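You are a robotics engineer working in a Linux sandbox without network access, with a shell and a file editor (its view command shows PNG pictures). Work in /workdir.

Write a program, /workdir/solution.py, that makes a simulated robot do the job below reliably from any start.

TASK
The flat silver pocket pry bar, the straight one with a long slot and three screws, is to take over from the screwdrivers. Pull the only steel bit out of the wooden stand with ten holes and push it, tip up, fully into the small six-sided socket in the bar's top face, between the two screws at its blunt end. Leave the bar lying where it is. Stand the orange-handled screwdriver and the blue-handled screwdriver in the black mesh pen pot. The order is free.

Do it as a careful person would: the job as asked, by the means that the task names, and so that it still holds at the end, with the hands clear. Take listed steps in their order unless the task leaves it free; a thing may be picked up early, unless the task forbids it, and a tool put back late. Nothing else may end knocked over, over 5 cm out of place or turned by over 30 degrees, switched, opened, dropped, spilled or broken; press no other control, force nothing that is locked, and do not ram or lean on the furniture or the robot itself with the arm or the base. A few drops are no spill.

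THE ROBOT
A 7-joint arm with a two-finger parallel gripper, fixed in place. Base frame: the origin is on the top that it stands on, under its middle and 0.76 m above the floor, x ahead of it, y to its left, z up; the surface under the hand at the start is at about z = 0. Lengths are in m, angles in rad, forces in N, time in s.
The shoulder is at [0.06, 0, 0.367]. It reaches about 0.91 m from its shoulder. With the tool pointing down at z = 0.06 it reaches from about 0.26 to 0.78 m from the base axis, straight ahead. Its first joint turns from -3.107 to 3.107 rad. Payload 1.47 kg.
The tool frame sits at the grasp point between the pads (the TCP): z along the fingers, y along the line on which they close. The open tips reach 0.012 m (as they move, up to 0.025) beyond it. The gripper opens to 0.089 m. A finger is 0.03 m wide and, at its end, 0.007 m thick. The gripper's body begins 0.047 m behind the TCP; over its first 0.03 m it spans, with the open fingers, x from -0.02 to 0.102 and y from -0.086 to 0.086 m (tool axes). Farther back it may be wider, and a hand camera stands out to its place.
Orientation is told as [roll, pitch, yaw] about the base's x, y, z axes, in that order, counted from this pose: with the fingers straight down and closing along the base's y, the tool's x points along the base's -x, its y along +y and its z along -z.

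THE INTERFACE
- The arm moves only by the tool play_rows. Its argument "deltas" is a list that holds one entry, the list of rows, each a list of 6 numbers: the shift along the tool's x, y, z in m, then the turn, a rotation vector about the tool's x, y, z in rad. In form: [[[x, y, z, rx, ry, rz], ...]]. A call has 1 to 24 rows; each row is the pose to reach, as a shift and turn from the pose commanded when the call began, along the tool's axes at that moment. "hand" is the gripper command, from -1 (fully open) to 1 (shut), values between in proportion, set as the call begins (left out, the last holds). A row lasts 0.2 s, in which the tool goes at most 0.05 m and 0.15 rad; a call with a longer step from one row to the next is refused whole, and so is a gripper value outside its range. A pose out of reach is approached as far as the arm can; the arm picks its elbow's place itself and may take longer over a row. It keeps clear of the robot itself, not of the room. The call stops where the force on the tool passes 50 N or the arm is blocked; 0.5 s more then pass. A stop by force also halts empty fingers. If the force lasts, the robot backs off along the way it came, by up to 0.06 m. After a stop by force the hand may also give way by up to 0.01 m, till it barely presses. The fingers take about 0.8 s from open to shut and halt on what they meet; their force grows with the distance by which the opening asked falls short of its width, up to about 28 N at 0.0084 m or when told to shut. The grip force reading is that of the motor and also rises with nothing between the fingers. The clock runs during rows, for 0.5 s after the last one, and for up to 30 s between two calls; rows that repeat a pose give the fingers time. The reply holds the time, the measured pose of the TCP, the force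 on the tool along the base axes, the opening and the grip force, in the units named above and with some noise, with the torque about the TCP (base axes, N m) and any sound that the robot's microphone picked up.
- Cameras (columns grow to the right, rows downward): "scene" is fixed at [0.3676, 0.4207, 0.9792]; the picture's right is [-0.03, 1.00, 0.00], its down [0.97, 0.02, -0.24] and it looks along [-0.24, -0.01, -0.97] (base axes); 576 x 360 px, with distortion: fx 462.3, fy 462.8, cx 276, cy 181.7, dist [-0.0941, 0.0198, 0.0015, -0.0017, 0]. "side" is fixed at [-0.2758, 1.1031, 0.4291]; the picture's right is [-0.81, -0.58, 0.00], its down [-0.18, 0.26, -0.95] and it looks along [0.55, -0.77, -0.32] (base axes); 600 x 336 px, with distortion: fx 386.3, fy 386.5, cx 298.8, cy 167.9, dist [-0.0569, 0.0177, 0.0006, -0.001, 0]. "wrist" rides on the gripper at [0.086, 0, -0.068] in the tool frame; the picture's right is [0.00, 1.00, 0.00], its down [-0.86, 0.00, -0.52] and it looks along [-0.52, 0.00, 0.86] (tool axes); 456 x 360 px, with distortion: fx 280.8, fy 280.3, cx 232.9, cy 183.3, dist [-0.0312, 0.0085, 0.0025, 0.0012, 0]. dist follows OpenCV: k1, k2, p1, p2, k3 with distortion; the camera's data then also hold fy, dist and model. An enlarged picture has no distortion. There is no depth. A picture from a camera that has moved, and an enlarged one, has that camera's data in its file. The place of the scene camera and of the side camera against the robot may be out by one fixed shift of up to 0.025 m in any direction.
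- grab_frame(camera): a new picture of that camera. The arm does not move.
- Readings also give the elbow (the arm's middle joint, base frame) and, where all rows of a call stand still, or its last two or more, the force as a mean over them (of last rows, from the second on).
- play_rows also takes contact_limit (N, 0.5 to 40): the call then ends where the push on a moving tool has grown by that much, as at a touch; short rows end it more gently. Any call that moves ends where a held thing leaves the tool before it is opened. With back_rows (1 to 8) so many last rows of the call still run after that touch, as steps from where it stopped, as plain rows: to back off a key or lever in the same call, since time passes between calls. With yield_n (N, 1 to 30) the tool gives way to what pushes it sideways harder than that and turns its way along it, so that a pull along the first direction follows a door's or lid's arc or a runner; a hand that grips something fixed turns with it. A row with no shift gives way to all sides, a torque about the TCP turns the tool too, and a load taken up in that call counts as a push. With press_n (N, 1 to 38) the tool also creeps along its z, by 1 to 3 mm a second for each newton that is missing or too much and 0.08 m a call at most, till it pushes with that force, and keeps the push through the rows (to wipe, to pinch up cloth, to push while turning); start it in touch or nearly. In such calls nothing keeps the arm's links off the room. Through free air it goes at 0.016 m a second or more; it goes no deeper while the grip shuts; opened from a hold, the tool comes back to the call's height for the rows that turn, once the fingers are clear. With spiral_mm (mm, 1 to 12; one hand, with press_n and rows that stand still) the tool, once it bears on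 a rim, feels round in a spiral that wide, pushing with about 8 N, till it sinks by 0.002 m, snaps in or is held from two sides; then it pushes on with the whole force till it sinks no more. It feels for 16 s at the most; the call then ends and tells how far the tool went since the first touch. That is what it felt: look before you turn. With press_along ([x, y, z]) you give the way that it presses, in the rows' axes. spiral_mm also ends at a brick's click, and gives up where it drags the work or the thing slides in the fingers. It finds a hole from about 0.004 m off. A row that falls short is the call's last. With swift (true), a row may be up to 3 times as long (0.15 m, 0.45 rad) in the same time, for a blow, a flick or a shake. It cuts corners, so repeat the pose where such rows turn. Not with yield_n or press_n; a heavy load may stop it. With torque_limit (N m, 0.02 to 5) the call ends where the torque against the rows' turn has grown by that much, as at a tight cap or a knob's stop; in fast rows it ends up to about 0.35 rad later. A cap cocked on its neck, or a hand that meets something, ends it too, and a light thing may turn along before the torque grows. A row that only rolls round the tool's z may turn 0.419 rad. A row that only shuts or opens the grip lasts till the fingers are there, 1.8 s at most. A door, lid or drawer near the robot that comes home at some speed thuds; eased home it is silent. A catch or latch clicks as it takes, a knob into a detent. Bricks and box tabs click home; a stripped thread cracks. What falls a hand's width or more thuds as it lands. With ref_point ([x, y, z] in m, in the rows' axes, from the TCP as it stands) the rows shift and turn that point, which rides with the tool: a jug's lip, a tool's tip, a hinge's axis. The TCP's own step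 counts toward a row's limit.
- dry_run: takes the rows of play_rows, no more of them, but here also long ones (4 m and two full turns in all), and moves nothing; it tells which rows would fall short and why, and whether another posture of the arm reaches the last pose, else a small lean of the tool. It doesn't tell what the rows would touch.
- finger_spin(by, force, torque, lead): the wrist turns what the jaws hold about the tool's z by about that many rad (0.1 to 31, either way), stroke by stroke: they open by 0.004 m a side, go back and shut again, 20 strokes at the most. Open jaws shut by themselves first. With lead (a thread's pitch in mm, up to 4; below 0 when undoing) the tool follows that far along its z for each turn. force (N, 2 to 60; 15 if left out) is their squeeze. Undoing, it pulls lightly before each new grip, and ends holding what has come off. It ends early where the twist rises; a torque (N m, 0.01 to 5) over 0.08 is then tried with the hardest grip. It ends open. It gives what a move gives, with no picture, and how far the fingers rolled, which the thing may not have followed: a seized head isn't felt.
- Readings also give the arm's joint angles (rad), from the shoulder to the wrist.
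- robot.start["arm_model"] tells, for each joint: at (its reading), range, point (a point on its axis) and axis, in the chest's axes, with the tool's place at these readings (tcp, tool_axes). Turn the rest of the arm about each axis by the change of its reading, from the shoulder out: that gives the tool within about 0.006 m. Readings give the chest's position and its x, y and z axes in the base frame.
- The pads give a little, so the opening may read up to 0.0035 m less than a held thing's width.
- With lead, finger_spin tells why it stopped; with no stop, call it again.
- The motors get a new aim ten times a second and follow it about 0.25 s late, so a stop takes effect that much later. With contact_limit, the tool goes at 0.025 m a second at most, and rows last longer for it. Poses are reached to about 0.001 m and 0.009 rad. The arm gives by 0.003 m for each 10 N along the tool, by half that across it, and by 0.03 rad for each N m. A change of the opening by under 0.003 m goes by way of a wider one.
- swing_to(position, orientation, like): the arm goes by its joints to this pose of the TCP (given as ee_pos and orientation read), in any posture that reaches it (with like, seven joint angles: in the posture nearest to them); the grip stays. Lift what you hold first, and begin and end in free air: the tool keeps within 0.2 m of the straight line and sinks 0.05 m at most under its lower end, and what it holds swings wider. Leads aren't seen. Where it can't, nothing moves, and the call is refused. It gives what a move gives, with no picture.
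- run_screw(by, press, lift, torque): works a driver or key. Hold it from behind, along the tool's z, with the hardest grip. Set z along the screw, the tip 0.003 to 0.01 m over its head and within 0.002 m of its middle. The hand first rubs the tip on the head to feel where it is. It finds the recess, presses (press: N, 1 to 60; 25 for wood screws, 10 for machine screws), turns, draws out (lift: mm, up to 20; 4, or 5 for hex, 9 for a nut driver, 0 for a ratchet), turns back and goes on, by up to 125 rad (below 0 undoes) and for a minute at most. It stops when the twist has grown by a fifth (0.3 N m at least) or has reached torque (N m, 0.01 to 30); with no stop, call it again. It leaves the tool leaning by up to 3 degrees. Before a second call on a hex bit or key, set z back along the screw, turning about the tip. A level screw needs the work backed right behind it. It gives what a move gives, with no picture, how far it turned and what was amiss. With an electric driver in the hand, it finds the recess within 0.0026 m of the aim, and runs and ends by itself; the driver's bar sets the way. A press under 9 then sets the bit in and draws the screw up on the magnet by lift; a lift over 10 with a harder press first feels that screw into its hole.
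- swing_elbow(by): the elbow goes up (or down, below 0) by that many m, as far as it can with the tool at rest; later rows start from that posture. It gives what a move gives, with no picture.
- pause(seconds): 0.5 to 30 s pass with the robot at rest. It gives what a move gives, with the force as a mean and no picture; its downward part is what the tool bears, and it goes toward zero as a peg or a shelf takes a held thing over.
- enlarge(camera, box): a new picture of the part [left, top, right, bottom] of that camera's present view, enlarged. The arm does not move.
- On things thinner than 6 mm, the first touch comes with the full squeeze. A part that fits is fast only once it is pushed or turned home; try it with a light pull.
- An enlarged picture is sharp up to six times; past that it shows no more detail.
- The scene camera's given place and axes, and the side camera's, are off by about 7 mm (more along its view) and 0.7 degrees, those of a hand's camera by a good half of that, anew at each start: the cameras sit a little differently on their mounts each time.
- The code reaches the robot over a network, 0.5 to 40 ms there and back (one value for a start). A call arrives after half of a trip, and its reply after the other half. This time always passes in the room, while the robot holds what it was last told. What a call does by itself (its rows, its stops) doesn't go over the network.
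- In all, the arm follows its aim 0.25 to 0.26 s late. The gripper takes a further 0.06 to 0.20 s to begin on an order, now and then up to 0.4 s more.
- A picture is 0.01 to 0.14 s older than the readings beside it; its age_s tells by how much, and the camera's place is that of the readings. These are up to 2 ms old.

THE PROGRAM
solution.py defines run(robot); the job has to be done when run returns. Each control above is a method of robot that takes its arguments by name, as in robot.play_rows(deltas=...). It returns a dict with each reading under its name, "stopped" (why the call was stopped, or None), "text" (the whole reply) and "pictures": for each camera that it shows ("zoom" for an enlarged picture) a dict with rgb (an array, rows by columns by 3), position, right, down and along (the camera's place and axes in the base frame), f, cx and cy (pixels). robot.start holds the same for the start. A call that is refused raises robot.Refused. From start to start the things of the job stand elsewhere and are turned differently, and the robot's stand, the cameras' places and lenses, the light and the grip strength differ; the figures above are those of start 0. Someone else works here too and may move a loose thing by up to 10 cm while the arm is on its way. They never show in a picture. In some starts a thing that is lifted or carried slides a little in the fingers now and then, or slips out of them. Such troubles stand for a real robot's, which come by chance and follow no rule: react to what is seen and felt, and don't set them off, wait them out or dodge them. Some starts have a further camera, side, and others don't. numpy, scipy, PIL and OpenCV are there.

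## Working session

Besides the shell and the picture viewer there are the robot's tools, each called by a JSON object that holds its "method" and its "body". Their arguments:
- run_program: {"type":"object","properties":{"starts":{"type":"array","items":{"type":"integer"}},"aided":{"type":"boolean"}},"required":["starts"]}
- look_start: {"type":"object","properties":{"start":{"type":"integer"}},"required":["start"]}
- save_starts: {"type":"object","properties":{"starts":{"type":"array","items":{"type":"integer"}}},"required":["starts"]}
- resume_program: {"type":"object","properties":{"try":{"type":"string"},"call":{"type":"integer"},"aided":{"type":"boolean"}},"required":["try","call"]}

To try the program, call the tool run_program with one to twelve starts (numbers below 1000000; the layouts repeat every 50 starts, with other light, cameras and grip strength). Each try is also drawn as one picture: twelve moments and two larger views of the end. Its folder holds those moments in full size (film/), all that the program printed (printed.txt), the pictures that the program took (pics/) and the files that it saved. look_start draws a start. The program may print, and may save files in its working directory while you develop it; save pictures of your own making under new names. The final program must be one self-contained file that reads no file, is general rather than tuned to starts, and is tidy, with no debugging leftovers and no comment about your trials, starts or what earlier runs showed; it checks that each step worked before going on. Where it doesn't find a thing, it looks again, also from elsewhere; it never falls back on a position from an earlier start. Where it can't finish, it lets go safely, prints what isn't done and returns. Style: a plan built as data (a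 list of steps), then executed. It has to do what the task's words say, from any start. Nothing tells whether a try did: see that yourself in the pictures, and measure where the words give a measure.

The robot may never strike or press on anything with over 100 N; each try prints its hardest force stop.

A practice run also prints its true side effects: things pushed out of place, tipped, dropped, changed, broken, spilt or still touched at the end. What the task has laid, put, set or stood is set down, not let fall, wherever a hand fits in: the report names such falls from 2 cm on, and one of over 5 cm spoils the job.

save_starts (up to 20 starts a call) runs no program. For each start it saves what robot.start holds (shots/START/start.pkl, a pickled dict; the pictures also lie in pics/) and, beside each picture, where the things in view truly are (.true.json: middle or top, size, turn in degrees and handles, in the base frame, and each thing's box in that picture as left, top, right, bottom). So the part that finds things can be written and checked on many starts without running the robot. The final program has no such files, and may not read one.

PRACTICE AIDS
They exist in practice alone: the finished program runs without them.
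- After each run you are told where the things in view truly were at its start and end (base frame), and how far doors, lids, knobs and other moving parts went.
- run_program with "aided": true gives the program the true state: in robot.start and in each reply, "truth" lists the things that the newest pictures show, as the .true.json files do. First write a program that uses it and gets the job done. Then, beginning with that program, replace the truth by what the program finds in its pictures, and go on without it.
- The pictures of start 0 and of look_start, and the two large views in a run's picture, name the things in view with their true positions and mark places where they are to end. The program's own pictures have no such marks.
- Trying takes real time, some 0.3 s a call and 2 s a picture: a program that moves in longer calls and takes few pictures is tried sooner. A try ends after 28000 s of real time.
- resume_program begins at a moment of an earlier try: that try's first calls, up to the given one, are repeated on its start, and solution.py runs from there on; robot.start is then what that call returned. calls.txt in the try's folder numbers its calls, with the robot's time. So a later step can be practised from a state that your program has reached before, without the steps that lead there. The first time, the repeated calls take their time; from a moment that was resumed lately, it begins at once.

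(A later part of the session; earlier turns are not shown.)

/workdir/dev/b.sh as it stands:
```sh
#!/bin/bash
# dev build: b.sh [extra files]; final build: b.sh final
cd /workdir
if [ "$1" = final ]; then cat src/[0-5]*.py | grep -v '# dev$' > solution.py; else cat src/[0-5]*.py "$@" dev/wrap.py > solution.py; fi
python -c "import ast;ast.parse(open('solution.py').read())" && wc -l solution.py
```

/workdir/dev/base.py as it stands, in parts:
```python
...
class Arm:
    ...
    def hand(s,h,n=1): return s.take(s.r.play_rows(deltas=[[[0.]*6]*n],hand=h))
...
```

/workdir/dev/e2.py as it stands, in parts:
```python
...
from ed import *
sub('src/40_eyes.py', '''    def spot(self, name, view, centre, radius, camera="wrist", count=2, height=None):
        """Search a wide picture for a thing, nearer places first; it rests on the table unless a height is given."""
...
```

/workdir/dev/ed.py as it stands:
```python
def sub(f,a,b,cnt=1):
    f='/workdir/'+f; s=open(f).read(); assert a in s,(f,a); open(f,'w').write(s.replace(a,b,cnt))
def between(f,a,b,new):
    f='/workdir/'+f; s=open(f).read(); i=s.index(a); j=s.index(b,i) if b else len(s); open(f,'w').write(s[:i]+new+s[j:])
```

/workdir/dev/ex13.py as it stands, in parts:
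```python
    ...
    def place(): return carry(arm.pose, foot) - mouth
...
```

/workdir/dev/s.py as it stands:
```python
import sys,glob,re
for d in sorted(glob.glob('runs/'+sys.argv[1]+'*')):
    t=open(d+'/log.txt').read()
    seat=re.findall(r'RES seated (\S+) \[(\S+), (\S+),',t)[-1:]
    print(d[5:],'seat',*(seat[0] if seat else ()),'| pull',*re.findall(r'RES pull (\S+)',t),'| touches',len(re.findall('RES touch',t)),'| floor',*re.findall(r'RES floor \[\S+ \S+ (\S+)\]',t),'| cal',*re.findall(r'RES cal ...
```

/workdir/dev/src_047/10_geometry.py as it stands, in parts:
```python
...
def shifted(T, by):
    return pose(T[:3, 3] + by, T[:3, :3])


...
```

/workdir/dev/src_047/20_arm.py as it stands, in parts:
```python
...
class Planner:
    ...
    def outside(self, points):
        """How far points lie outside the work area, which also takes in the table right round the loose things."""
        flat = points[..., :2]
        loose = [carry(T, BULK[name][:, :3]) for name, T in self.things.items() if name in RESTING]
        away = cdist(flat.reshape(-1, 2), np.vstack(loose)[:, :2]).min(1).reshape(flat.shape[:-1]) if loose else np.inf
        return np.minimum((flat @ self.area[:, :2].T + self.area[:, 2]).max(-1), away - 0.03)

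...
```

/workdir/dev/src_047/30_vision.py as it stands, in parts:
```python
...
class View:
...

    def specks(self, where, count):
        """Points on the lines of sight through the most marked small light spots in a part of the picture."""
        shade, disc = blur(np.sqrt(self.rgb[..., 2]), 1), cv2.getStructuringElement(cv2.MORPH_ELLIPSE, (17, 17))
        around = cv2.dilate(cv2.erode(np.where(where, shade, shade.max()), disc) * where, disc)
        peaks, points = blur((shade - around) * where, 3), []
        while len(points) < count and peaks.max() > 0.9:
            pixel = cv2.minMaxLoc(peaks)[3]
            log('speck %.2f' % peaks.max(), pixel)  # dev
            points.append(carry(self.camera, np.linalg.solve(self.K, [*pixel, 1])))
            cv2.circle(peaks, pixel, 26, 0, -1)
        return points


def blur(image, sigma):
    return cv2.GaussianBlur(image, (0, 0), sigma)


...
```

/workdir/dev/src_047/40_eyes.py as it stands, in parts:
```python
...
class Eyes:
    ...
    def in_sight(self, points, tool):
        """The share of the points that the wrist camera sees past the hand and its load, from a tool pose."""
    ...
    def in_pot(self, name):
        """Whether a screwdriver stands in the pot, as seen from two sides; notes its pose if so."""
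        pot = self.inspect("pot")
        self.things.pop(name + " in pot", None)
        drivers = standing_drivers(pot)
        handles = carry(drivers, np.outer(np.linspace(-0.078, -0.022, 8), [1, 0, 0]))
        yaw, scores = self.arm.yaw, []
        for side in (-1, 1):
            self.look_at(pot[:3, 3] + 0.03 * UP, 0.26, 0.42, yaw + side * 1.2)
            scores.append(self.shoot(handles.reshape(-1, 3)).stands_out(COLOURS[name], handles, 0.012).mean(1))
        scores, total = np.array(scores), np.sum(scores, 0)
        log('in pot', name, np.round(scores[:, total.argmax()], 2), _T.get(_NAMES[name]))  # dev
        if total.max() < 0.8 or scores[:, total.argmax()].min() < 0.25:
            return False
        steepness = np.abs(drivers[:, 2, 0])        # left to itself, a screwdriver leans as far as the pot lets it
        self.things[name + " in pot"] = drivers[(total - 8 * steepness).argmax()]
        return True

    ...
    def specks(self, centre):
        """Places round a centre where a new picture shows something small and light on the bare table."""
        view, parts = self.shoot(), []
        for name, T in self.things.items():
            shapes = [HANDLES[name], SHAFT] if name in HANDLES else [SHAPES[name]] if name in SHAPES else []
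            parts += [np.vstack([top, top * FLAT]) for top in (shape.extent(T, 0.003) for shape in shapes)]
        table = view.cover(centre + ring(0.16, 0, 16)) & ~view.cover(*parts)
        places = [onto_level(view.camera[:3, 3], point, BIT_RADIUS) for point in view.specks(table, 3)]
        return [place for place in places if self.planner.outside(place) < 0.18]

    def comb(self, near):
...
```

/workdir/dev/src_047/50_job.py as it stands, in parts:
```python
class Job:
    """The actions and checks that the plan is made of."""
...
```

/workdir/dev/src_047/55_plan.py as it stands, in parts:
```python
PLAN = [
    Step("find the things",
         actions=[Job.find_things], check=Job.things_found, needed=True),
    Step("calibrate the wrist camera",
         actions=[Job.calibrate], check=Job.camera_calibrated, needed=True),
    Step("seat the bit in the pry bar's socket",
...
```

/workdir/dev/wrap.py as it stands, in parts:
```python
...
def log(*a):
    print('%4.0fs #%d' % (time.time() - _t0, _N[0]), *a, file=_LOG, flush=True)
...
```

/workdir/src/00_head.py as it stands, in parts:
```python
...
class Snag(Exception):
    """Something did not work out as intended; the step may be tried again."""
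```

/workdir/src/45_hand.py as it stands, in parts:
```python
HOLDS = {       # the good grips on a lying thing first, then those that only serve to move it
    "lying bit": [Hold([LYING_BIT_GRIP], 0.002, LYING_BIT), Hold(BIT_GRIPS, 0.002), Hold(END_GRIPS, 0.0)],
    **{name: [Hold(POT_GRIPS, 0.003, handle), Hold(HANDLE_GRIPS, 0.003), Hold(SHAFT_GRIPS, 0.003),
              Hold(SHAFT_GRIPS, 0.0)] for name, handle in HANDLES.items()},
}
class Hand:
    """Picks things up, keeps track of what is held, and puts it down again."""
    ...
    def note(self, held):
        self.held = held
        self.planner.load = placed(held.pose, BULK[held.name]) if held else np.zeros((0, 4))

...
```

View /workdir/dev/v.png

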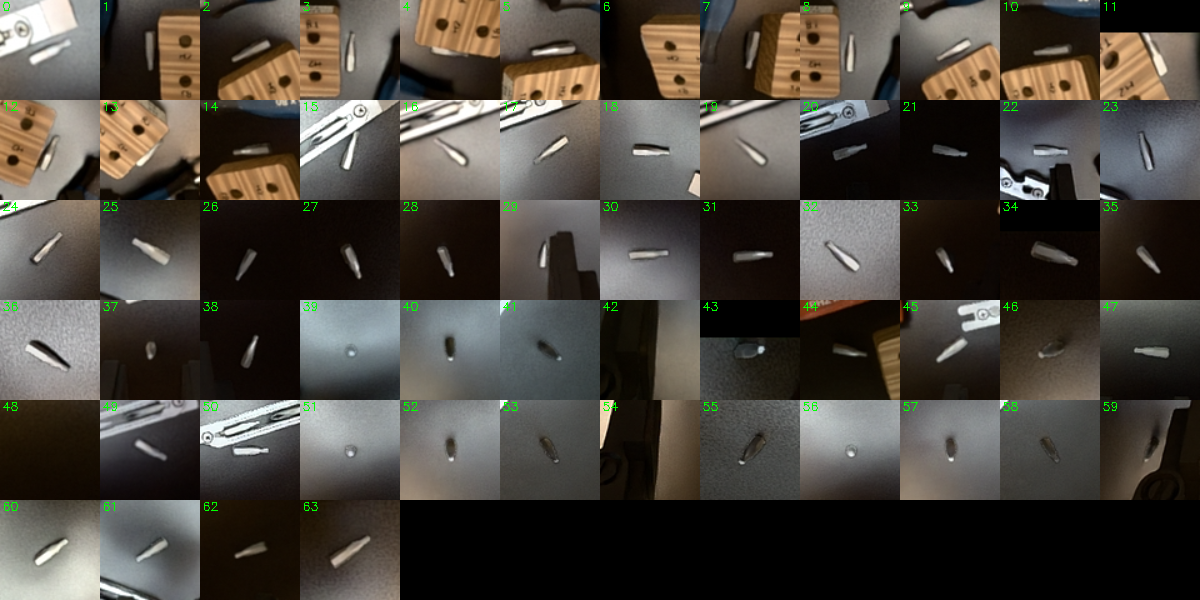

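```bash
cd /workdir && cat > dev/e9.py <<'EOF'
import sys; sys.path.insert(0,'dev')
from ed import *
between('src/30_vision.py','    def specks(self, where, count):','        while len(points) < count','''    def specks(self, where, count):
        """Points on the lines of sight through the most marked small spots, light or dark, in a part of the picture."""
        light, disc = blur(np.sqrt(self.rgb[..., 2]), 1), cv2.getStructuringElement(cv2.MORPH_ELLIPSE, (17, 17))
        peaks, points = 0, []
        for shade in (light, 0.7 * (light.max() - light)):
            around = cv2.dilate(cv2.erode(np.where(where, shade, shade.max()), disc) * where, disc)
            peaks = peaks + blur((shade - around) * where, 3)
''')
E='src/40_eyes.py'
sub(E,'shows something small and light on the bare table','shows something small on the bare table')
sub(E,'''view.specks(table, 3)]
        return [place for place in places if self.planner.outside(place) < 0.18]
''','''view.specks(table, 12)]
        return [place for place in places
                if self.planner.outside(place) < 0.18 and self.in_sight(place[None], self.arm.pose)][:4]
''')
sub(E,"scores[:, total.argmax()].min() < 0.25","scores[:, total.argmax()].min() < 0.15")
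sub(E,"if total.max() < 0.8 or","if total.max() < 0.7 or")
EOF
python dev/e9.py; grep -h "in pot" runs/0[234]*/log.txt | grep "None$" | sed 's/.*\[\(.*\)\].*/\1/' | awk 'NF==2{m=($1<$2)?$1:$2; s=$1+$2; if (s>0.25 && s<1.0) printf "%.2f/%.2f ", m, s}'; grep -n "in pot" runs/0[234]*/log.txt | awk '{print}' | sed 's/{.*centre.: \(\[[^]]*\]\).*/\1/' | awk -F'[][]' '{split($2,a," "); s=a[1]+a[2]; if (s>0.3 && s<0.9) print}' | head -20;  sed -n 160,173p runs/048_start131/log.txt | cut -c1-200
```

```text
-0.00/0.36 0.40/0.99 0.22/0.86 0.49/0.99 runs/037_start52/log.txt:112: 173s #27 in pot orange [0.08 0.54] [262.1, 510.1, 83.4] [ 0.43  0.01 -0.9 ] [0.224, 0.453, 0.011]
runs/037_start53/log.txt:238: 280s #52 in pot blue [0.   0.42] [310.0, 258.5, 83.4] [ 0.41  0.14 -0.9 ] [0.217, 0.312, 0.011]
runs/037_start60/log.txt:330: 572s #194 in pot orange [0.12 0.23] [282.5, 463.8, 91.0] [ 0.03 -0.15 -0.99] [0.034, 0.191, 0.011]
runs/037_start60/log.txt:671:1013s #344 in pot orange [0.22 0.09] [283.7, 461.2, 91.0] [ 0.   -0.15 -0.99] [0.034, 0.191, 0.011]
runs/037_start60/log.txt:796:1235s #427 in pot orange [0.26 0.05] [283.8, 461.4, 91.0] [ 0.   -0.15 -0.99] [0.034, 0.191, 0.011]
runs/037_start60/log.txt:928:1470s #512 in pot orange [0.2  0.13] [267.0, 457.8, 83.4] [ 0.23 -0.37 -0.9 ] [0.034, 0.191, 0.011]
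runs/037_start60/log.txt:1005:1565s #536 in pot orange [0.21 0.17] [276.5, 475.0, 91.0] [ 0.   -0.15 -0.99] [0.034, 0.191, 0.011]
runs/037_start62/log.txt:356: 394s #82 in pot blue [-0.    0.35] [461.3, 425.2, 88.2] [-0.19  0.23 -0.96] [0.57, 0.288, 0.011]
runs/037_start66/log.txt:128: 191s #35 in pot orange [-0.    0.41] [257.0, 309.7, 83.4] [ 0.43  0.08 -0.9 ] [0.16, 0.379, 0.011]
runs/037_start66/log.txt:347: 425s #92 in pot blue [0.63 0.01] [220.3, 359.4, 88.2] [-0.04 -0.29 -0.96] [0.257, 0.336, 0.102]
runs/037_start66/log.txt:450: 553s #159 in pot blue [0.46 0.37] [211.4, 350.7, 91.0] [ 0.14 -0.05 -0.99] [0.257, 0.336, 0.102]
runs/037_start68/log.txt:348: 411s #91 in pot orange [0.55 0.31] [206.6, 378.4, 83.4] [0.29 0.33 0.9 ] [0.217, 0.372, 0.081]
runs/037_start69/log.txt:258: 309s #58 in pot blue [ 0.36 -0.01] [285.0, 395.9, 83.4] [-0.41 -0.16 -0.9 ] [0.323, 0.463, 0.011]
runs/040_start75/log.txt:243: 343s #52 in pot blue [ 0.36 -0.  ] None
runs/048_start159/log.txt:304: 486s #66 in pot blue [0.64 0.22] None
 266s #39    swing_to {} t=130.4 [145.5, 564.1, 90.5] w=18.0 F [0.9, 0.2, 0.4] 
 267s #39    pause {} t=131.4 [145.3, 564.1, 90.6] w=18.0 F [-0.1, -0.03, 0.11] 
 272s #40 S LYING_BIT wrist 40 r=0.018 p=0.0005 | 0.73 [160.2, 558.2, 3.2] -108.4 | 0.36 [179.3, 562.1, 3.2] 78.6
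 273s #40 S LYING_BIT wrist 40 r=0.003 p=0.0004 | 0.75 [160.2, 558.1, 3.2] -108.5
 274s #40 S LYING_BIT wrist 40 r=0.003 p=0.0004 | 0.45 [162.0, 557.6, 3.2] 69.5
 274s #40 S STAR wrist 40 r=0.0015 p=0.00012 | 0.26 [162.2, 556.4, 25.0] 23.3
 274s #40 S STAR wrist 40 r=0.0015 p=0.00012 | 0.20 [150.9, 556.1, 25.0] 17.7
 274s #40 S STAR wrist 40 r=0.0015 p=0.00012 | 0.18 [153.0, 561.9, 25.0] 51.0
 274s #40 RES loose 0.75 lying bit [160.2, 558.1, 3.2] -108 true None None None
 276s #40    play_rows {'hand': 0.2584269662921348} t=135.2 [145.3, 564.1, 90.6] w=32.6 F [-0.04, -0.13, 0.15] 
 277s #40    swing_to {} t=136.1 [148.4, 562.0, 84.8] w=32.6 F [-0.4, -0.1, 0.1] 
 279s #40    play_rows {'contact_limit': 4.0} t=139.1 [149.8, 562.8, 34.3] w=32.6 F [0.0, 0.0, 0.9] stopped in row 8: the force on the tool changed by as much as was asked; the commanded pos
 279s #40 SNAG the way is not free
 280s #40    pause {} t=140.1 [149.7, 562.8, 34.3] w=32.6 F [-0.14, -0.13, 0.69] 
```

```bash
cd /workdir && sed -i 's/if total.max() < 0.7 or scores\[:, total.argmax()\].min() < 0.15/if total.max() < 0.75 or scores[:, total.argmax()].min() < 0.18/' src/40_eyes.py && grep -n "total.max()" src/40_eyes.py && dev/b.sh
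```

```text
223:        if total.max() < 0.75 or scores[:, total.argmax()].min() < 0.18:
1673 solution.py
```

{"method": "run_program", "body": {"starts": [165,166,167,168,169,170,171,172,173,174,175,176]}}

```text
start 165: the program ran to its end; ended at 299 s after 205 calls; force stops 0; side effects: none; picture: runs/049_start165/film.png
truly, at the start (base frame, m): size fifteen star bit middle [0.293, 0.273, 0.023], turned -45.0 degrees; pry bar side socket top [0.532, 0.32, 0.003], turned -137.0 degrees; cross screwdriver middle [0.496, 0.424, 0.011], turned -45.0 degrees; pen pot middle [0.445, 0.087, 0.049], turned -21.0 degrees; flat screwdriver middle [0.662, 0.332, 0.011], turned 102.0 degrees; bit stand middle [0.302, 0.264, 0.01], turned -135.0 degrees; cross bit middle [0.476, 0.268, 0.006], turned -137.0 degrees; pocket pry bar middle [0.494, 0.284, 0.004], turned -137.0 degrees; pry bar cover plate middle [0.502, 0.293, 0.008], turned -137.0 degrees; flat bit middle [0.502, 0.292, 0.006], turned -137.0 degrees; wristwatch middle [0.585, -0.005, 0.005], turned -138.0 degrees
truly, at the end (base frame, m): size fifteen star bit middle [0.534, 0.32, 0.015], turned -66.0 degrees; pry bar side socket top [0.534, 0.32, 0.003], turned -138.0 degrees; cross screwdriver middle [0.442, 0.098, 0.077], turned -57.0 degrees; pen pot middle [0.444, 0.088, 0.049], turned -21.0 degrees; flat screwdriver middle [0.44, 0.077, 0.079], turned 93.0 degrees; wristwatch middle [0.585, -0.005, 0.005], turned -138.0 degrees; tip-end screw middle [0.459, 0.252, 0.007], turned -138.0 degrees; cross bit middle [0.477, 0.269, 0.006], turned -138.0 degrees; torch middle [0.656, -0.061, 0.022], turned -131.0 degrees; pocket pry bar middle [0.495, 0.285, 0.004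], turned -138.0 degrees; pry bar cover plate middle [0.504, 0.293, 0.008], turned -138.0 degrees; flat bit middle [0.503, 0.292, 0.006], turned -138.0 degrees; threadlocker cap middle [0.534, -0.223, 0.067], turned -125.0 degrees; bit stand middle [0.301, 0.263, 0.01], turned -135.0 degrees; bunch of keys middle [0.726, 0.108, 0.003], turned -105.0 degrees; threadlocker stick middle [0.534, -0.223, 0.034], turned -125.0 degrees
truly, parts that move: calliper slide slides from 0 (shut) to 100 (open) mm: -0 at the start, -0 to -0 on the way, -0 at the end
real 391s, 63 pictures

start 166: the program ran to its end; ended at 297 s after 210 calls; force stops 0; side effects: none; picture: runs/049_start166/film.png
truly, at the start (base frame, m): size fifteen star bit middle [0.035, 0.4, 0.023], turned 0.0 degrees; pry bar side socket top [0.17, 0.603, 0.003], turned -92.0 degrees; cross screwdriver middle [0.183, 0.702, 0.011], turned 159.0 degrees; pen pot middle [0.281, 0.329, 0.049], turned -103.0 degrees; flat screwdriver middle [0.379, 0.679, 0.011], turned 92.0 degrees; wristwatch middle [0.438, 0.41, 0.005], turned -93.0 degrees; pocket pry bar middle [0.168, 0.55, 0.004], turned -92.0 degrees; pry bar cover plate middle [0.169, 0.562, 0.008], turned -92.0 degrees; threadlocker cap middle [0.535, 0.22, 0.067], turned -80.0 degrees; bit stand middle [0.048, 0.4, 0.01], turned -90.0 degrees; torch middle [0.528, 0.42, 0.022], turned -86.0 degrees; threadlocker stick middle [0.535, 0.22, 0.034], turned -80.0 degrees; bunch of keys middle [0.458, 0.59, 0.003], turned -60.0 degrees
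truly, at the end (base frame, m): size fifteen star bit middle [0.17, 0.602, 0.015], turned -20.0 degrees; pry bar side socket top [0.17, 0.602, 0.003], turned -92.0 degrees; cross screwdriver middle [0.288, 0.322, 0.077], turned 116.0 degrees; pen pot middle [0.281, 0.329, 0.049], turned -103.0 degrees; flat screwdriver middle [0.271, 0.334, 0.078], turned -39.0 degrees; wristwatch middle [0.438, 0.41, 0.005], turned -93.0 degrees; threadlocker cap middle [0.535, 0.22, 0.067], turned -80.0 degrees; torch middle [0.528, 0.42, 0.022], turned -86.0 degrees; pocket pry bar middle [0.168, 0.549, 0.004], turned -92.0 degrees; bit stand middle [0.048, 0.4, 0.01], turned -90.0 degrees; pry bar cover plate middle [0.168, 0.561, 0.008], turned -92.0 degrees; threadlocker stick middle [0.535, 0.22, 0.034], turned -80.0 degrees; magnetic bit handle middle [0.244, 0.065, 0.011], turned 1.0 degrees; bunch of keys middle [0.458, 0.59, 0.003], turned -60.0 degrees; coin middle [0.543, 0.565, 0.001], turned -90.0 degrees
truly, parts that move: calliper slide slides from 0 (shut) to 100 (open) mm: -0 at the start, -0 to -0 on the way, -0 at the end
real 399s, 62 pictures

start 167: the program ran to its end; ended at 451 s after 312 calls; force stops 0; side effects: none; picture: runs/049_start167/film.png
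truly, at the start (base frame, m): size fifteen star bit middle [-0.011, 0.4, 0.023], turned 0.0 degrees; pry bar side socket top [0.124, 0.603, 0.003], turned -92.0 degrees; cross screwdriver middle [0.108, 0.709, 0.011], turned 139.0 degrees; pen pot middle [0.273, 0.389, 0.049], turned -176.0 degrees; flat screwdriver middle [0.242, 0.585, 0.011], turned -163.0 degrees; threadlocker cap middle [0.535, 0.22, 0.067], turned -80.0 degrees; threadlocker stick middle [0.535, 0.22, 0.034], turned -80.0 degrees; torch middle [0.482, 0.42, 0.022], turned -86.0 degrees; tin lid middle [0.42, -0.05, 0.057], turned -90.0 degrees; wristwatch middle [0.392, 0.41, 0.005], turned -93.0 degrees; magnetic bit handle middle [0.244, 0.065, 0.011], turned 1.0 degrees; lever-lid tin middle [0.42, -0.05, 0.029], turned -90.0 degrees
truly, at the end (base frame, m): size fifteen star bit middle [0.124, 0.602, 0.015], turned -21.0 degrees; pry bar side socket top [0.124, 0.602, 0.003], turned -92.0 degrees; cross screwdriver middle [0.276, 0.38, 0.077], turned 121.0 degrees; pen pot middle [0.273, 0.389, 0.049], turned -176.0 degrees; flat screwdriver middle [0.262, 0.396, 0.079], turned -66.0 degrees; wristwatch middle [0.392, 0.41, 0.005], turned -93.0 degrees; torch middle [0.482, 0.42, 0.022], turned -86.0 degrees; cross bit middle [0.121, 0.526, 0.006], turned -92.0 degrees; threadlocker cap middle [0.535, 0.22, 0.067], turned -80.0 degrees; bunch of keys middle [0.412, 0.59, 0.003], turned -60.0 degrees; pocket pry bar middle [0.122, 0.55, 0.004], turned -92.0 degrees; pry bar cover plate middle [0.122, 0.562, 0.008], turned -92.0 degrees; flat bit middle [0.122, 0.561, 0.006], turned -92.0 degrees; threadlocker stick middle [0.535, 0.22, 0.034], turned -80.0 degrees; coin middle [0.497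, 0.565, 0.001], turned -90.0 degrees; bit stand middle [0.002, 0.4, 0.01], turned -90.0 degrees
truly, parts that move: calliper slide slides from 0 (shut) to 100 (open) mm: -0 at the start, -0 to -0 on the way, -0 at the end
stand the orange screwdriver in the pot: the orange slipped in the fingers
stand the orange screwdriver in the pot: the orange slipped in the fingers
real 488s, 84 pictures

start 168: the program ran to its end; ended at 336 s after 231 calls; force stops 0; side effects: none; picture: runs/049_start168/film.png
truly, at the start (base frame, m): size fifteen star bit middle [0.068, 0.45, 0.023], turned 0.0 degrees; pry bar side socket top [0.204, 0.653, 0.003], turned -92.0 degrees; cross screwdriver middle [0.185, 0.785, 0.011], turned 38.0 degrees; pen pot middle [0.193, 0.372, 0.049], turned -178.0 degrees; flat screwdriver middle [0.365, 0.669, 0.011], turned -120.0 degrees; magnetic bit handle middle [0.244, 0.115, 0.011], turned 1.0 degrees; threadlocker cap middle [0.535, 0.27, 0.067], turned -80.0 degrees; left cross screw middle [0.226, 0.036, 0.018], turned -84.0 degrees; right cross screw middle [0.229, 0.012, 0.018], turned -84.0 degrees; threadlocker stick middle [0.535, 0.27, 0.034], turned -80.0 degrees; bit stand middle [0.081, 0.45, 0.01], turned -90.0 degrees; tin lid middle [0.42, 0.0, 0.057], turned -90.0 degrees; screw test block middle [0.23, 0.0, 0.01], turned -84.0 degrees; left slotted screw middle [0.231, -0.012, 0.017], turned -84.0 degrees; tip-end screw middle [0.2, 0.551, 0.007], turned -92.0 degrees; wristwatch middle [0.471, 0.46, 0.005], turned -93.0 degrees
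truly, at the end (base frame, m): size fifteen star bit middle [0.204, 0.653, 0.015], turned -21.0 degrees; pry bar side socket top [0.204, 0.653, 0.003], turned -92.0 degrees; cross screwdriver middle [0.2, 0.363, 0.078], turned 116.0 degrees; pen pot middle [0.193, 0.371, 0.049], turned -178.0 degrees; flat screwdriver middle [0.184, 0.379, 0.079], turned -56.0 degrees; bit stand middle [0.081, 0.45, 0.01], turned -90.0 degrees; pocket pry bar middle [0.202, 0.6, 0.004], turned -92.0 degrees; pry bar cover plate middle [0.202, 0.612, 0.008], turned -92.0 degrees; magnetic bit handle middle [0.244, 0.115, 0.011], turned 1.0 degrees; wristwatch middle [0.471, 0.46, 0.005], turned -93.0 degrees; threadlocker cap middle [0.535, 0.27, 0.067], turned -80.0 degrees
truly, parts that move: calliper slide slides from 0 (shut) to 100 (open) mm: -0 at the start, -0 to -0 on the way, -0 at the end
real 416s, 64 pictures

start 169: the program ran to its end; ended at 378 s after 259 calls; force stops 0; side effects: none; picture: runs/049_start169/film.png
truly, at the start (base frame, m): pry bar side socket top [0.149, 0.603, 0.003], turned -92.0 degrees; cross screwdriver middle [0.05, 0.65, 0.011], turned 0.0 degrees; pen pot middle [0.27, 0.376, 0.049], turned 52.0 degrees; flat screwdriver middle [0.217, 0.651, 0.011], turned -109.0 degrees; cross bit middle [0.146, 0.526, 0.006], turned -92.0 degrees; pry bar cover plate middle [0.148, 0.562, 0.008], turned -92.0 degrees; flat bit middle [0.148, 0.561, 0.006], turned -92.0 degrees; pocket pry bar middle [0.147, 0.55, 0.004], turned -92.0 degrees; bit stand middle [0.026, 0.4, 0.01], turned -90.0 degrees
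truly, at the end (base frame, m): pry bar side socket top [0.15, 0.603, 0.003], turned -93.0 degrees; cross screwdriver middle [0.276, 0.369, 0.077], turned 125.0 degrees; pen pot middle [0.27, 0.376, 0.049], turned 52.0 degrees; flat screwdriver middle [0.258, 0.378, 0.079], turned -34.0 degrees; wristwatch middle [0.416, 0.41, 0.005], turned -93.0 degrees; pocket pry bar middle [0.147, 0.55, 0.004], turned -93.0 degrees; pry bar cover plate middle [0.148, 0.562, 0.008], turned -93.0 degrees; bit stand middle [0.027, 0.4, 0.01], turned -90.0 degrees; torch middle [0.506, 0.42, 0.022], turned -86.0 degrees; bunch of keys middle [0.436, 0.59, 0.003], turned -60.0 degrees; threadlocker cap middle [0.535, 0.22, 0.067], turned -80.0 degrees; threadlocker stick middle [0.535, 0.22, 0.034], turned -80.0 degrees; coin middle [0.521, 0.565, 0.001], turned -90.0 degrees; magnetic bit handle middle [0.244, 0.065, 0.011], turned 1.0 degrees
truly, parts that move: calliper slide slides from 0 (shut) to 100 (open) mm: -0 at the start, -0 to -0 on the way, -0 at the end
stand the blue screwdriver in the pot: the fingers did not get the blue
real 443s, 74 pictures

start 170: the program ran to its end; ended at 296 s after 209 calls; force stops 0; side effects: none; picture: runs/049_start170/film.png
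truly, at the start (base frame, m): size fifteen star bit middle [0.296, 0.34, 0.023], turned -45.0 degrees; pry bar side socket top [0.536, 0.387, 0.003], turned -137.0 degrees; cross screwdriver middle [0.655, 0.435, 0.011], turned 6.0 degrees; pen pot middle [0.441, 0.11, 0.049], turned 58.0 degrees; flat screwdriver middle [0.487, 0.04, 0.011], turned 43.0 degrees; bit stand middle [0.305, 0.331, 0.01], turned -135.0 degrees; cross bit middle [0.48, 0.335, 0.006], turned -137.0 degrees; pocket pry bar middle [0.497, 0.351, 0.004], turned -137.0 degrees; pry bar cover plate middle [0.506, 0.36, 0.008], turned -137.0 degrees; flat bit middle [0.505, 0.359, 0.006], turned -137.0 degrees; wristwatch middle [0.588, 0.062, 0.005], turned -138.0 degrees
truly, at the end (base frame, m): pry bar side socket top [0.536, 0.387, 0.003], turned -138.0 degrees; cross screwdriver middle [0.437, 0.12, 0.077], turned -59.0 degrees; pen pot middle [0.441, 0.111, 0.049], turned 58.0 degrees; flat screwdriver middle [0.434, 0.099, 0.079], turned 91.0 degrees; wristwatch middle [0.588, 0.062, 0.005], turned -138.0 degrees; torch middle [0.659, 0.006, 0.022], turned -131.0 degrees; pocket pry bar middle [0.497, 0.351, 0.004], turned -138.0 degrees; pry bar cover plate middle [0.506, 0.359, 0.008], turned -138.0 degrees; bit stand middle [0.306, 0.331, 0.01], turned -135.0 degrees; threadlocker cap middle [0.569, -0.187, 0.067], turned -125.0 degrees; bunch of keys middle [0.73, 0.175, 0.003], turned -105.0 degrees; magnetic bit handle middle [0.254, -0.091, 0.011], turned -44.0 degrees; threadlocker stick middle [0.569, -0.187, 0.034], turned -125.0 degrees; coin middle [0.772, 0.098, 0.001], turned -135.0 degrees
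real 384s, 65 pictures

start 171: the program ran to its end; ended at 360 s after 234 calls; force stops 0; side effects: none; picture: runs/049_start171/film.png
truly, at the start (base frame, m): pry bar side socket top [0.136, 0.603, 0.003], turned -92.0 degrees; cross screwdriver middle [0.256, 0.675, 0.011], turned -43.0 degrees; pen pot middle [0.286, 0.274, 0.049], turned 90.0 degrees; flat screwdriver middle [0.244, 0.448, 0.011], turned -136.0 degrees
truly, at the end (base frame, m): pry bar side socket top [0.135, 0.604, 0.003], turned -92.0 degrees; cross screwdriver middle [0.293, 0.267, 0.077], turned 122.0 degrees; pen pot middle [0.286, 0.274, 0.049], turned 90.0 degrees; flat screwdriver middle [0.274, 0.274, 0.079], turned -28.0 degrees; wristwatch middle [0.404, 0.41, 0.005], turned -93.0 degrees; threadlocker cap middle [0.535, 0.22, 0.067], turned -80.0 degrees; torch middle [0.494, 0.42, 0.022], turned -86.0 degrees; threadlocker stick middle [0.535, 0.22, 0.034], turned -80.0 degrees; magnetic bit handle middle [0.244, 0.065, 0.011], turned 1.0 degrees; tip-end screw middle [0.131, 0.502, 0.007], turned -92.0 degrees; cross bit middle [0.132, 0.527, 0.006], turned -92.0 degrees; bit stand middle [0.014, 0.4, 0.01], turned -90.0 degrees; pocket pry bar middle [0.133, 0.551, 0.004], turned -92.0 degrees; flat bit middle [0.133, 0.562, 0.006], turned -92.0 degrees; pry bar cover plate middle [0.133, 0.563, 0.008], turned -92.0 degrees; tin lid middle [0.42, -0.05, 0.057], turned -90.0 degrees
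real 419s, 64 pictures

start 172: the program ran to its end; ended at 568 s after 372 calls; force stops 0; side effects: none; picture: runs/049_start172/film.png
truly, at the start (base frame, m): size fifteen star bit middle [-0.009, 0.35, 0.023], turned 0.0 degrees; pry bar side socket top [0.127, 0.553, 0.003], turned -92.0 degrees; cross screwdriver middle [0.215, 0.659, 0.011], turned 151.0 degrees; pen pot middle [0.186, 0.27, 0.049], turned 13.0 degrees; flat screwdriver middle [0.254, 0.326, 0.011], turned -109.0 degrees; cross bit middle [0.124, 0.476, 0.006], turned -92.0 degrees; pry bar cover plate middle [0.125, 0.512, 0.008], turned -92.0 degrees; flat bit middle [0.125, 0.511, 0.006], turned -92.0 degrees; pocket pry bar middle [0.125, 0.5, 0.004], turned -92.0 degrees; socket-end screw middle [0.127, 0.561, 0.007], turned -92.0 degrees; bit stand middle [0.004, 0.35, 0.01], turned -90.0 degrees
truly, at the end (base frame, m): size fifteen star bit middle [0.127, 0.554, 0.015], turned -25.0 degrees; pry bar side socket top [0.127, 0.554, 0.003], turned -95.0 degrees; cross screwdriver middle [0.176, 0.266, 0.077], turned 16.0 degrees; pen pot middle [0.185, 0.269, 0.049], turned 13.0 degrees; flat screwdriver middle [0.196, 0.271, 0.078], turned 161.0 degrees; tip-end screw middle [0.117, 0.453, 0.007], turned -95.0 degrees; bit stand middle [0.004, 0.35, 0.01], turned -90.0 degrees; wristwatch middle [0.394, 0.36, 0.005], turned -93.0 degrees; cross bit middle [0.12, 0.477, 0.006], turned -95.0 degrees; pocket pry bar middle [0.122, 0.501, 0.004], turned -95.0 degrees; flat bit middle [0.123, 0.512, 0.006], turned -95.0 degrees; pry bar cover plate middle [0.123, 0.513, 0.008], turned -95.0 degrees; magnetic bit handle middle [0.244, 0.015, 0.011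], turned 1.0 degrees; torch middle [0.484, 0.37, 0.022], turned -86.0 degrees; threadlocker cap middle [0.535, 0.17, 0.067], turned -80.0 degrees; threadlocker stick middle [0.535, 0.17, 0.034], turned -80.0 degrees
seat the bit in the pry bar's socket: the bit has shifted in the fingers
seat the bit in the pry bar's socket: the upright bit slipped in the fingers
real 595s, 96 pictures

start 173: the program ran to its end; ended at 473 s after 327 calls; force stops 0; side effects: none; picture: runs/049_start173/film.png
truly, at the start (base frame, m): size fifteen star bit middle [0.125, 0.45, 0.023], turned 0.0 degrees; pry bar side socket top [0.26, 0.653, 0.003], turned -92.0 degrees; cross screwdriver middle [0.36, 0.714, 0.011], turned -46.0 degrees; pen pot middle [0.416, 0.383, 0.049], turned 71.0 degrees; flat screwdriver middle [0.332, 0.542, 0.011], turned 106.0 degrees; bit stand middle [0.138, 0.45, 0.01], turned -90.0 degrees
truly, at the end (base frame, m): size fifteen star bit middle [0.26, 0.652, 0.015], turned -18.0 degrees; pry bar side socket top [0.26, 0.652, 0.003], turned -91.0 degrees; cross screwdriver middle [0.421, 0.375, 0.077], turned 127.0 degrees; pen pot middle [0.416, 0.383, 0.049], turned 71.0 degrees; flat screwdriver middle [0.402, 0.382, 0.08], turned -35.0 degrees; threadlocker cap middle [0.535, 0.27, 0.067], turned -80.0 degrees; threadlocker stick middle [0.535, 0.27, 0.034], turned -80.0 degrees; wristwatch middle [0.528, 0.46, 0.005], turned -93.0 degrees; torch middle [0.618, 0.47, 0.022], turned -86.0 degrees; cross bit middle [0.26, 0.576, 0.006], turned -91.0 degrees; pocket pry bar middle [0.26, 0.6, 0.004], turned -91.0 degrees; bunch of keys middle [0.548, 0.64, 0.003], turned -60.0 degrees; flat bit middle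 [0.26, 0.61, 0.006], turned -91.0 degrees; pry bar cover plate middle [0.26, 0.612, 0.008], turned -91.0 degrees; bit stand middle [0.138, 0.45, 0.01], turned -90.0 degrees; coin middle [0.633, 0.615, 0.001], turned -90.0 degrees
stand the blue screwdriver in the pot: the blue slipped in the fingers
stand the blue screwdriver in the pot: the blue slipped in the fingers
real 526s, 90 pictures

start 174: the program ran to its end; ended at 360 s after 251 calls; force stops 0; side effects: none; picture: runs/049_start174/film.png
truly, at the start (base frame, m): size fifteen star bit middle [0.43, 0.55, 0.023], turned 180.0 degrees; pry bar side socket top [0.294, 0.347, 0.003], turned 88.0 degrees; cross screwdriver middle [0.345, 0.181, 0.011], turned 15.0 degrees; pen pot middle [0.288, 0.624, 0.049], turned 88.0 degrees; flat screwdriver middle [0.131, 0.624, 0.011], turned 66.0 degrees; pry bar cover plate middle [0.295, 0.388, 0.008], turned 88.0 degrees; flat bit middle [0.295, 0.389, 0.006], turned 88.0 degrees; pocket pry bar middle [0.296, 0.4, 0.004], turned 88.0 degrees; cross bit middle [0.297, 0.424, 0.006], turned 88.0 degrees; bit stand middle [0.417, 0.55, 0.01], turned 90.0 degrees
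truly, at the end (base frame, m): pry bar side socket top [0.293, 0.347, 0.003], turned 89.0 degrees; cross screwdriver middle [0.279, 0.628, 0.077], turned -32.0 degrees; pen pot middle [0.288, 0.624, 0.049], turned 88.0 degrees; flat screwdriver middle [0.299, 0.63, 0.081], turned -175.0 degrees; bit stand middle [0.416, 0.549, 0.01], turned 90.0 degrees; tip-end screw middle [0.294, 0.449, 0.007], turned 89.0 degrees; cross bit middle [0.294, 0.424, 0.006], turned 89.0 degrees; pocket pry bar middle [0.294, 0.4, 0.004], turned 89.0 degrees; flat bit middle [0.293, 0.389, 0.006], turned 89.0 degrees; pry bar cover plate middle [0.293, 0.388, 0.008], turned 89.0 degrees; wristwatch middle [0.027, 0.54, 0.005], turned 87.0 degrees; magnetic bit handle middle [0.206, 0.885, 0.011], turned -179.0 degrees; threadlocker cap middle [-0.085, 0.73, 0.067], turned 100.0 degrees; torch middle [-0.063, 0.53, 0.022], turned 94.0 degrees
truly, parts that move: calliper slide slides from 0 (shut) to 100 (open) mm: -0 at the start, -0 to -0 on the way, -0 at the end; kitchen scale tare button slides from 0 (shut) to 2 (open) mm: -0 at the start, -0 to -0 on the way, -0 at the end
stand the orange screwdriver in the pot: the orange slipped in the fingers
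real 432s, 72 pictures

start 175: the program ran to its end; ended at 384 s after 250 calls; force stops 0; side effects: none; picture: runs/049_start175/film.png
truly, at the start (base frame, m): size fifteen star bit middle [0.0, 0.4, 0.023], turned 0.0 degrees; pry bar side socket top [0.135, 0.603, 0.003], turned -92.0 degrees; cross screwdriver middle [0.231, 0.716, 0.011], turned -46.0 degrees; pen pot middle [0.239, 0.319, 0.049], turned -76.0 degrees; flat screwdriver middle [0.258, 0.475, 0.011], turned 85.0 degrees; bit stand middle [0.013, 0.4, 0.01], turned -90.0 degrees; cross bit middle [0.132, 0.526, 0.006], turned -92.0 degrees
truly, at the end (base frame, m): pry bar side socket top [0.135, 0.602, 0.003], turned -92.0 degrees; cross screwdriver middle [0.246, 0.311, 0.077], turned 118.0 degrees; pen pot middle [0.239, 0.319, 0.049], turned -76.0 degrees; flat screwdriver middle [0.228, 0.321, 0.079], turned -27.0 degrees; wristwatch middle [0.403, 0.41, 0.005], turned -93.0 degrees; tip-end screw middle [0.132, 0.501, 0.007], turned -92.0 degrees; cross bit middle [0.133, 0.525, 0.006], turned -92.0 degrees; torch middle [0.493, 0.42, 0.022], turned -86.0 degrees; bit stand middle [0.014, 0.4, 0.01], turned -90.0 degrees; pocket pry bar middle [0.133, 0.549, 0.004], turned -92.0 degrees; threadlocker cap middle [0.535, 0.22, 0.067], turned -80.0 degrees; pry bar cover plate middle [0.134, 0.561, 0.008], turned -92.0 degrees; magnetic bit handle middle [0.244, 0.065, 0.011], turned 1.0 degrees; threadlocker stick middle [0.535, 0.22, 0.034], turned -80.0 degrees; bunch of keys middle [0.423, 0.59, 0.003], turned -60.0 degrees
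truly, parts that move: calliper slide slides from 0 (shut) to 100 (open) mm: -0 at the start, -0 to -0 on the way, -0 at the end
real 438s, 66 pictures

start 176: the program ran to its end; ended at 350 s after 235 calls; force stops 0; side effects: none; picture: runs/049_start176/film.png
truly, at the start (base frame, m): size fifteen star bit middle [0.082, 0.35, 0.023], turned 0.0 degrees; pry bar side socket top [0.218, 0.553, 0.003], turned -92.0 degrees; cross screwdriver middle [0.091, 0.745, 0.011], turned 174.0 degrees; pen pot middle [0.182, 0.309, 0.049], turned -176.0 degrees; flat screwdriver middle [0.297, 0.616, 0.011], turned 97.0 degrees; bit stand middle [0.095, 0.35, 0.01], turned -90.0 degrees
truly, at the end (base frame, m): pry bar side socket top [0.217, 0.553, 0.003], turned -88.0 degrees; cross screwdriver middle [0.184, 0.299, 0.077], turned 113.0 degrees; pen pot middle [0.182, 0.309, 0.049], turned -176.0 degrees; flat screwdriver middle [0.169, 0.314, 0.079], turned -54.0 degrees; bit stand middle [0.095, 0.35, 0.01], turned -90.0 degrees; pocket pry bar middle [0.219, 0.501, 0.004], turned -88.0 degrees; pry bar cover plate middle [0.218, 0.513, 0.008], turned -88.0 degrees; wristwatch middle [0.485, 0.36, 0.005], turned -93.0 degrees; magnetic bit handle middle [0.244, 0.015, 0.011], turned 1.0 degrees; threadlocker cap middle [0.535, 0.17, 0.067], turned -80.0 degrees
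truly, parts that move: calliper slide slides from 0 (shut) to 100 (open) mm: -0 at the start, -0 to -0 on the way, -0 at the end; kitchen scale tare button slides from 0 (shut) to 2 (open) mm: -0 at the start, -0 to -0 on the way, -0 at the end
real 410s, 64 pictures
```

```bash
cd /workdir && python dev/s.py 049; for d in runs/048_start155 runs/048_start157 runs/048_start161 runs/049_start167 runs/049_start173 runs/049_start174; do echo == $d; grep -B2 -A4 "SNAG the \(orange\|blue\) slipped" $d/log.txt | grep -v " S " | sed 's/play_rows//; s/ F \[[^]]*\]//' | cut -c1-130; done; grep -c heard runs/04[89]*/log.txt | tr '\n' ' '
```

```text
049_start165 seat 0.76 -0.2 0.0 | pull 1.62 | touches 1 | floor -1.5 -0.3 | cal 4 37 0.3 | pot 0.58/0.55 0.65/0.39  
049_start166 seat 0.74 -0.1 -0.0 | pull 1.13 | touches 1 | floor -0.7 0.9 | cal 4 37 0.5 | pot 0.54/0.55 0.55/0.68  
049_start167 seat 0.77 -0.2 0.1 | pull 1.13 | touches 1 | floor -0.2 0.6 | cal 4 36 0.4 | pot 0.68/0.71 0.67/0.54  
049_start168 seat 0.71 -0.1 0.0 | pull 0.97 | touches 1 | floor -1.8 -1.3 | cal 4 37 0.4 | pot 0.73/0.34 0.62/0.69  
049_start169 seat 0.67 -0.1 0.0 | pull 1.02 | touches 1 | floor -0.6 -0.2 | cal 4 38 0.5 | pot 0.57/0.57 0.61/0.63  
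049_start170 seat 0.78 -0.1 -0.1 | pull 1.13 | touches 1 | floor -0.4 -0.1 | cal 4 37 0.4 | pot 0.68/0.55 0.44/0.62  
049_start171 seat 0.71 -0.1 0.0 | pull 1.29 | touches 1 | floor -1.2 -0.7 | cal 4 36 0.5 | pot 0.66/0.42 0.6/0.59  
049_start172 seat 0.75 -0.2 -0.1 | pull 0.92 | touches 1 | floor 0.1 0.6 | cal 4 36 0.3 | pot 0.77/0.59 0.49/0.75  
049_start173 seat 0.81 -0.2 -0.0 | pull 1.21 | touches 1 | floor -0.5 -0.0 | cal 4 37 0.4 | pot 0.59/0.71 0.77/0.64  
049_start174 seat 0.74 -0.1 -0.0 | pull 1.22 | touches 1 | floor -0.3 -0.4 | cal 4 37 0.5 | pot 0.75/0.7 0.63/0.59  
049_start175 seat 0.69 -0.0 0.0 | pull 0.92 | touches 1 | floor -1.8 -0.4 | cal 4 37 0.3 | pot 0.73/0.34 0.6/0.61  REFUSED
049_start176 seat 0.66 -0.2 0.0 | pull 1.39 | touches 1 | floor -2.2 0.3 | cal 4 39 0.5 | pot 0.68/0.46 0.47/0.72  
== runs/048_start155
 551s #77     {} t=382.7 [259.5, 370.9, 26.4] w=26.1 
 553s #77     {} t=385.0 [260.2, 370.6, 64.2] w=0.0 stopped in row 9: the held thing left the tool; the commanded pose is now the 
 553s #77 SNAG the blue slipped in the fingers
 553s #77    pause {} t=386.0 [260.0, 370.3, 63.9] w=0.0 
 554s #77     {'hand': 0.7303370786516854} t=387.3 [260.0, 370.3, 63.8] w=12.0 
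 554s #77     {} t=388.6 [259.9, 370.2, 93.3] w=12.0 
 555s #77     {} t=389.7 [259.9, 369.0, 144.0] w=12.0 
== runs/048_start157
 289s #32     {} t=157.9 [-14.7, 649.8, 30.8] w=26.1 
 290s #32     {} t=160.2 [-14.1, 649.5, 68.7] w=0.0 stopped in row 9: the held thing left the tool; the commanded pose is now the 
 290s #32 SNAG the orange slipped in the fingers
 290s #32    pause {} t=161.2 [-13.9, 649.2, 68.2] w=0.0 
 291s #32     {'hand': 0.7303370786516854} t=162.7 [-13.9, 649.2, 68.2] w=11.8 
 291s #32     {} t=164.0 [-29.7, 649.2, 93.0] w=11.8 
 292s #32     {} t=165.2 [-29.7, 649.4, 143.7] w=11.8 
== runs/048_start161
 670s #94     {} t=500.2 [116.4, 762.9, 29.1] w=5.2 
 671s #94     {} t=502.6 [115.7, 763.1, 73.4] w=0.2 
 671s #94 SNAG the orange slipped in the fingers
 672s #94    pause {} t=503.6 [115.6, 763.0, 73.5] w=0.2 
 672s #94     {'hand': 0.7258426966292135} t=505.0 [115.7, 763.0, 73.4] w=12.0 
 672s #94     {} t=506.3 [113.4, 753.0, 103.1] w=12.0 
 673s #94     {} t=507.4 [113.8, 754.1, 153.3] w=12.0 
== runs/049_start167
 239s #32     {} t=152.3 [154.3, 667.5, 30.2] w=25.8 
 240s #32     {} t=154.6 [156.0, 667.6, 75.8] w=0.0 
 240s #32 SNAG the orange slipped in the fingers
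 241s #32    pause {} t=155.6 [155.5, 667.6, 75.5] w=0.0 
 242s #32     {'hand': 0.7303370786516854} t=157.1 [155.5, 667.7, 75.5] w=12.0 
 242s #32     {} t=158.4 [166.9, 657.7, 101.3] w=12.0 
 242s #32     {} t=159.6 [166.8, 656.2, 151.0] w=12.0 
--
 298s #43     {} t=224.5 [184.3, 661.6, 30.4] w=26.0 
 299s #43     {} t=226.9 [184.8, 661.7, 66.8] w=0.0 stopped in row 10: the held thing left the tool; the commanded pose is now the
 299s #43 SNAG the orange slipped in the fingers
 299s #43    pause {} t=227.9 [184.7, 661.5, 66.5] w=0.0 
 300s #43     {'hand': 0.7303370786516854} t=229.4 [184.7, 661.5, 66.5] w=12.3 
 300s #43     {} t=230.7 [198.5, 654.0, 92.5] w=12.3 
 301s #43     {} t=231.8 [198.5, 653.8, 141.6] w=12.3 
== runs/049_start173
 343s #47     {} t=250.7 [345.8, 492.1, 72.0] w=25.9 
 346s #47    swing_to {} t=253.2 [393.6, 558.2, 136.9] w=0.0 
 346s #47 SNAG the blue slipped in the fingers
 347s #47    pause {} t=254.2 [393.6, 558.2, 137.1] w=0.0 
 347s #47     {'hand': 0.7303370786516854} t=255.7 [393.6, 558.2, 137.0] w=12.1 
 348s #47     {} t=257.0 [394.4, 557.9, 167.2] w=12.1 
 348s #47     {} t=258.1 [394.4, 557.8, 217.4] w=12.1 
--
 397s #59     {} t=300.9 [406.3, 620.5, 27.0] w=25.5 
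 398s #59     {} t=302.9 [405.9, 619.7, 54.2] w=0.3 stopped in row 8: the held thing left the tool; the commanded pose is now the 
 398s #59 SNAG the blue slipped in the fingers
 398s #59    pause {} t=303.9 [406.1, 619.9, 54.7] w=0.3 
 399s #59     {'hand': 0.7235955056179775} t=305.4 [406.1, 620.2, 55.1] w=12.2 
 399s #59     {} t=306.7 [405.6, 619.9, 85.2] w=12.2 
 399s #59     {} t=308.0 [404.5, 620.5, 136.2] w=12.2 
== runs/049_start174
 239s #31     {} t=144.4 [300.3, 170.2, 29.8] w=25.9 
 240s #31     {} t=147.4 [299.6, 170.1, 74.4] w=0.0 stopped in row 10: the held thing left the tool; the commanded pose is now the
 240s #31 SNAG the orange slipped in the fingers
 241s #31    pause {} t=148.4 [299.7, 170.1, 74.4] w=0.0 
 241s #31     {'hand': 0.7303370786516854} t=149.9 [299.6, 170.1, 74.3] w=12.3 
 242s #31     {} t=151.2 [306.8, 172.4, 104.1] w=12.3 
 242s #31     {} t=152.3 [308.0, 172.0, 154.1] w=12.3 
runs/048_start131/log.txt:0 runs/048_start132/log.txt:0 runs/048_start154/log.txt:0 runs/048_start155/log.txt:0 runs/048_start156/log.txt:0 runs/048_start157/log.txt:0 runs/048_start158/log.txt:0 runs/048_start159/log.txt:0 runs/048_start161/log.txt:0 runs/048_start162/log.txt:0 runs/048_start163/log.txt:0 runs/048_start164/log.txt:0 runs/049_start165/log.txt:0 runs/049_start166/log.txt:0 runs/049_start167/log.txt:0 runs/049_start168/log.txt:0 runs/049_start169/log.txt:0 runs/049_start170/log.txt:0 runs/049_start171/log.txt:0 runs/049_start172/log.txt:0 runs/049_start173/log.txt:0 runs/049_start174/log.txt:0 runs/049_start175/log.txt:0 runs/049_start176/log.txt:0 
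```

```bash
cd /workdir && grep -B1 -A2 REFUSED runs/049_start175/log.txt | cut -c1-260; cat > dev/fault2.py <<'EOF'


# dev: exercise the paths for a driver that has slid up high, and for a blocked descent, by false readings
_stand = Job.stand_driver
def stand_driver(self, name):
    if name == 'orange' and not getattr(self, 'faked', 0):
        self.faked = 1
        self.hand.note(self.hand.held._replace(least=0.029))
    return _stand(self, name)
_take = Hand.take
_descend = Hand.descend
def take(self, name, hold):
    self.fake = name == 'blue' and getattr(self, 'fakes', 0) < 2
    log('RES take', name, [hold is h for h in HOLDS[name]].index(True))
    try: return _take(self, name, hold)
    finally: self.fake = False
def descend(self, target):
    if getattr(self, 'fake', False):
        self.fakes = getattr(self, 'fakes', 0) + 1
        _descend(self, shifted(target, -0.01 * target[:3, 2]))
        raise Snag('the way is not free (faked)')
    _descend(self, target)
Hand.take, Hand.descend = take, descend
PLAN[:] = PLAN[:2] + [s._replace(actions=[Job.take_driver, stand_driver]) for s in PLAN[3:]]
EOF
dev/b.sh dev/fault2.py
```

```text
 246s #31    play_rows {} t=149.5 [204.8, 743.8, 77.1] w=26.0 F [-0.1, 0.4, -1.2] 
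 248s #31 REFUSED swing_to it found no way there; nothing moved
 249s #31    swing_to {} t=151.7 [153.1, 675.3, 140.6] w=26.0 F [-1.2, 0.1, -0.8] 
 251s #31    play_rows {'contact_limit': 4.0} t=155.8 [153.4, 676.1, 50.9] w=26.0 F [0.9, 0.4, 0.0] 
1697 solution.py
```

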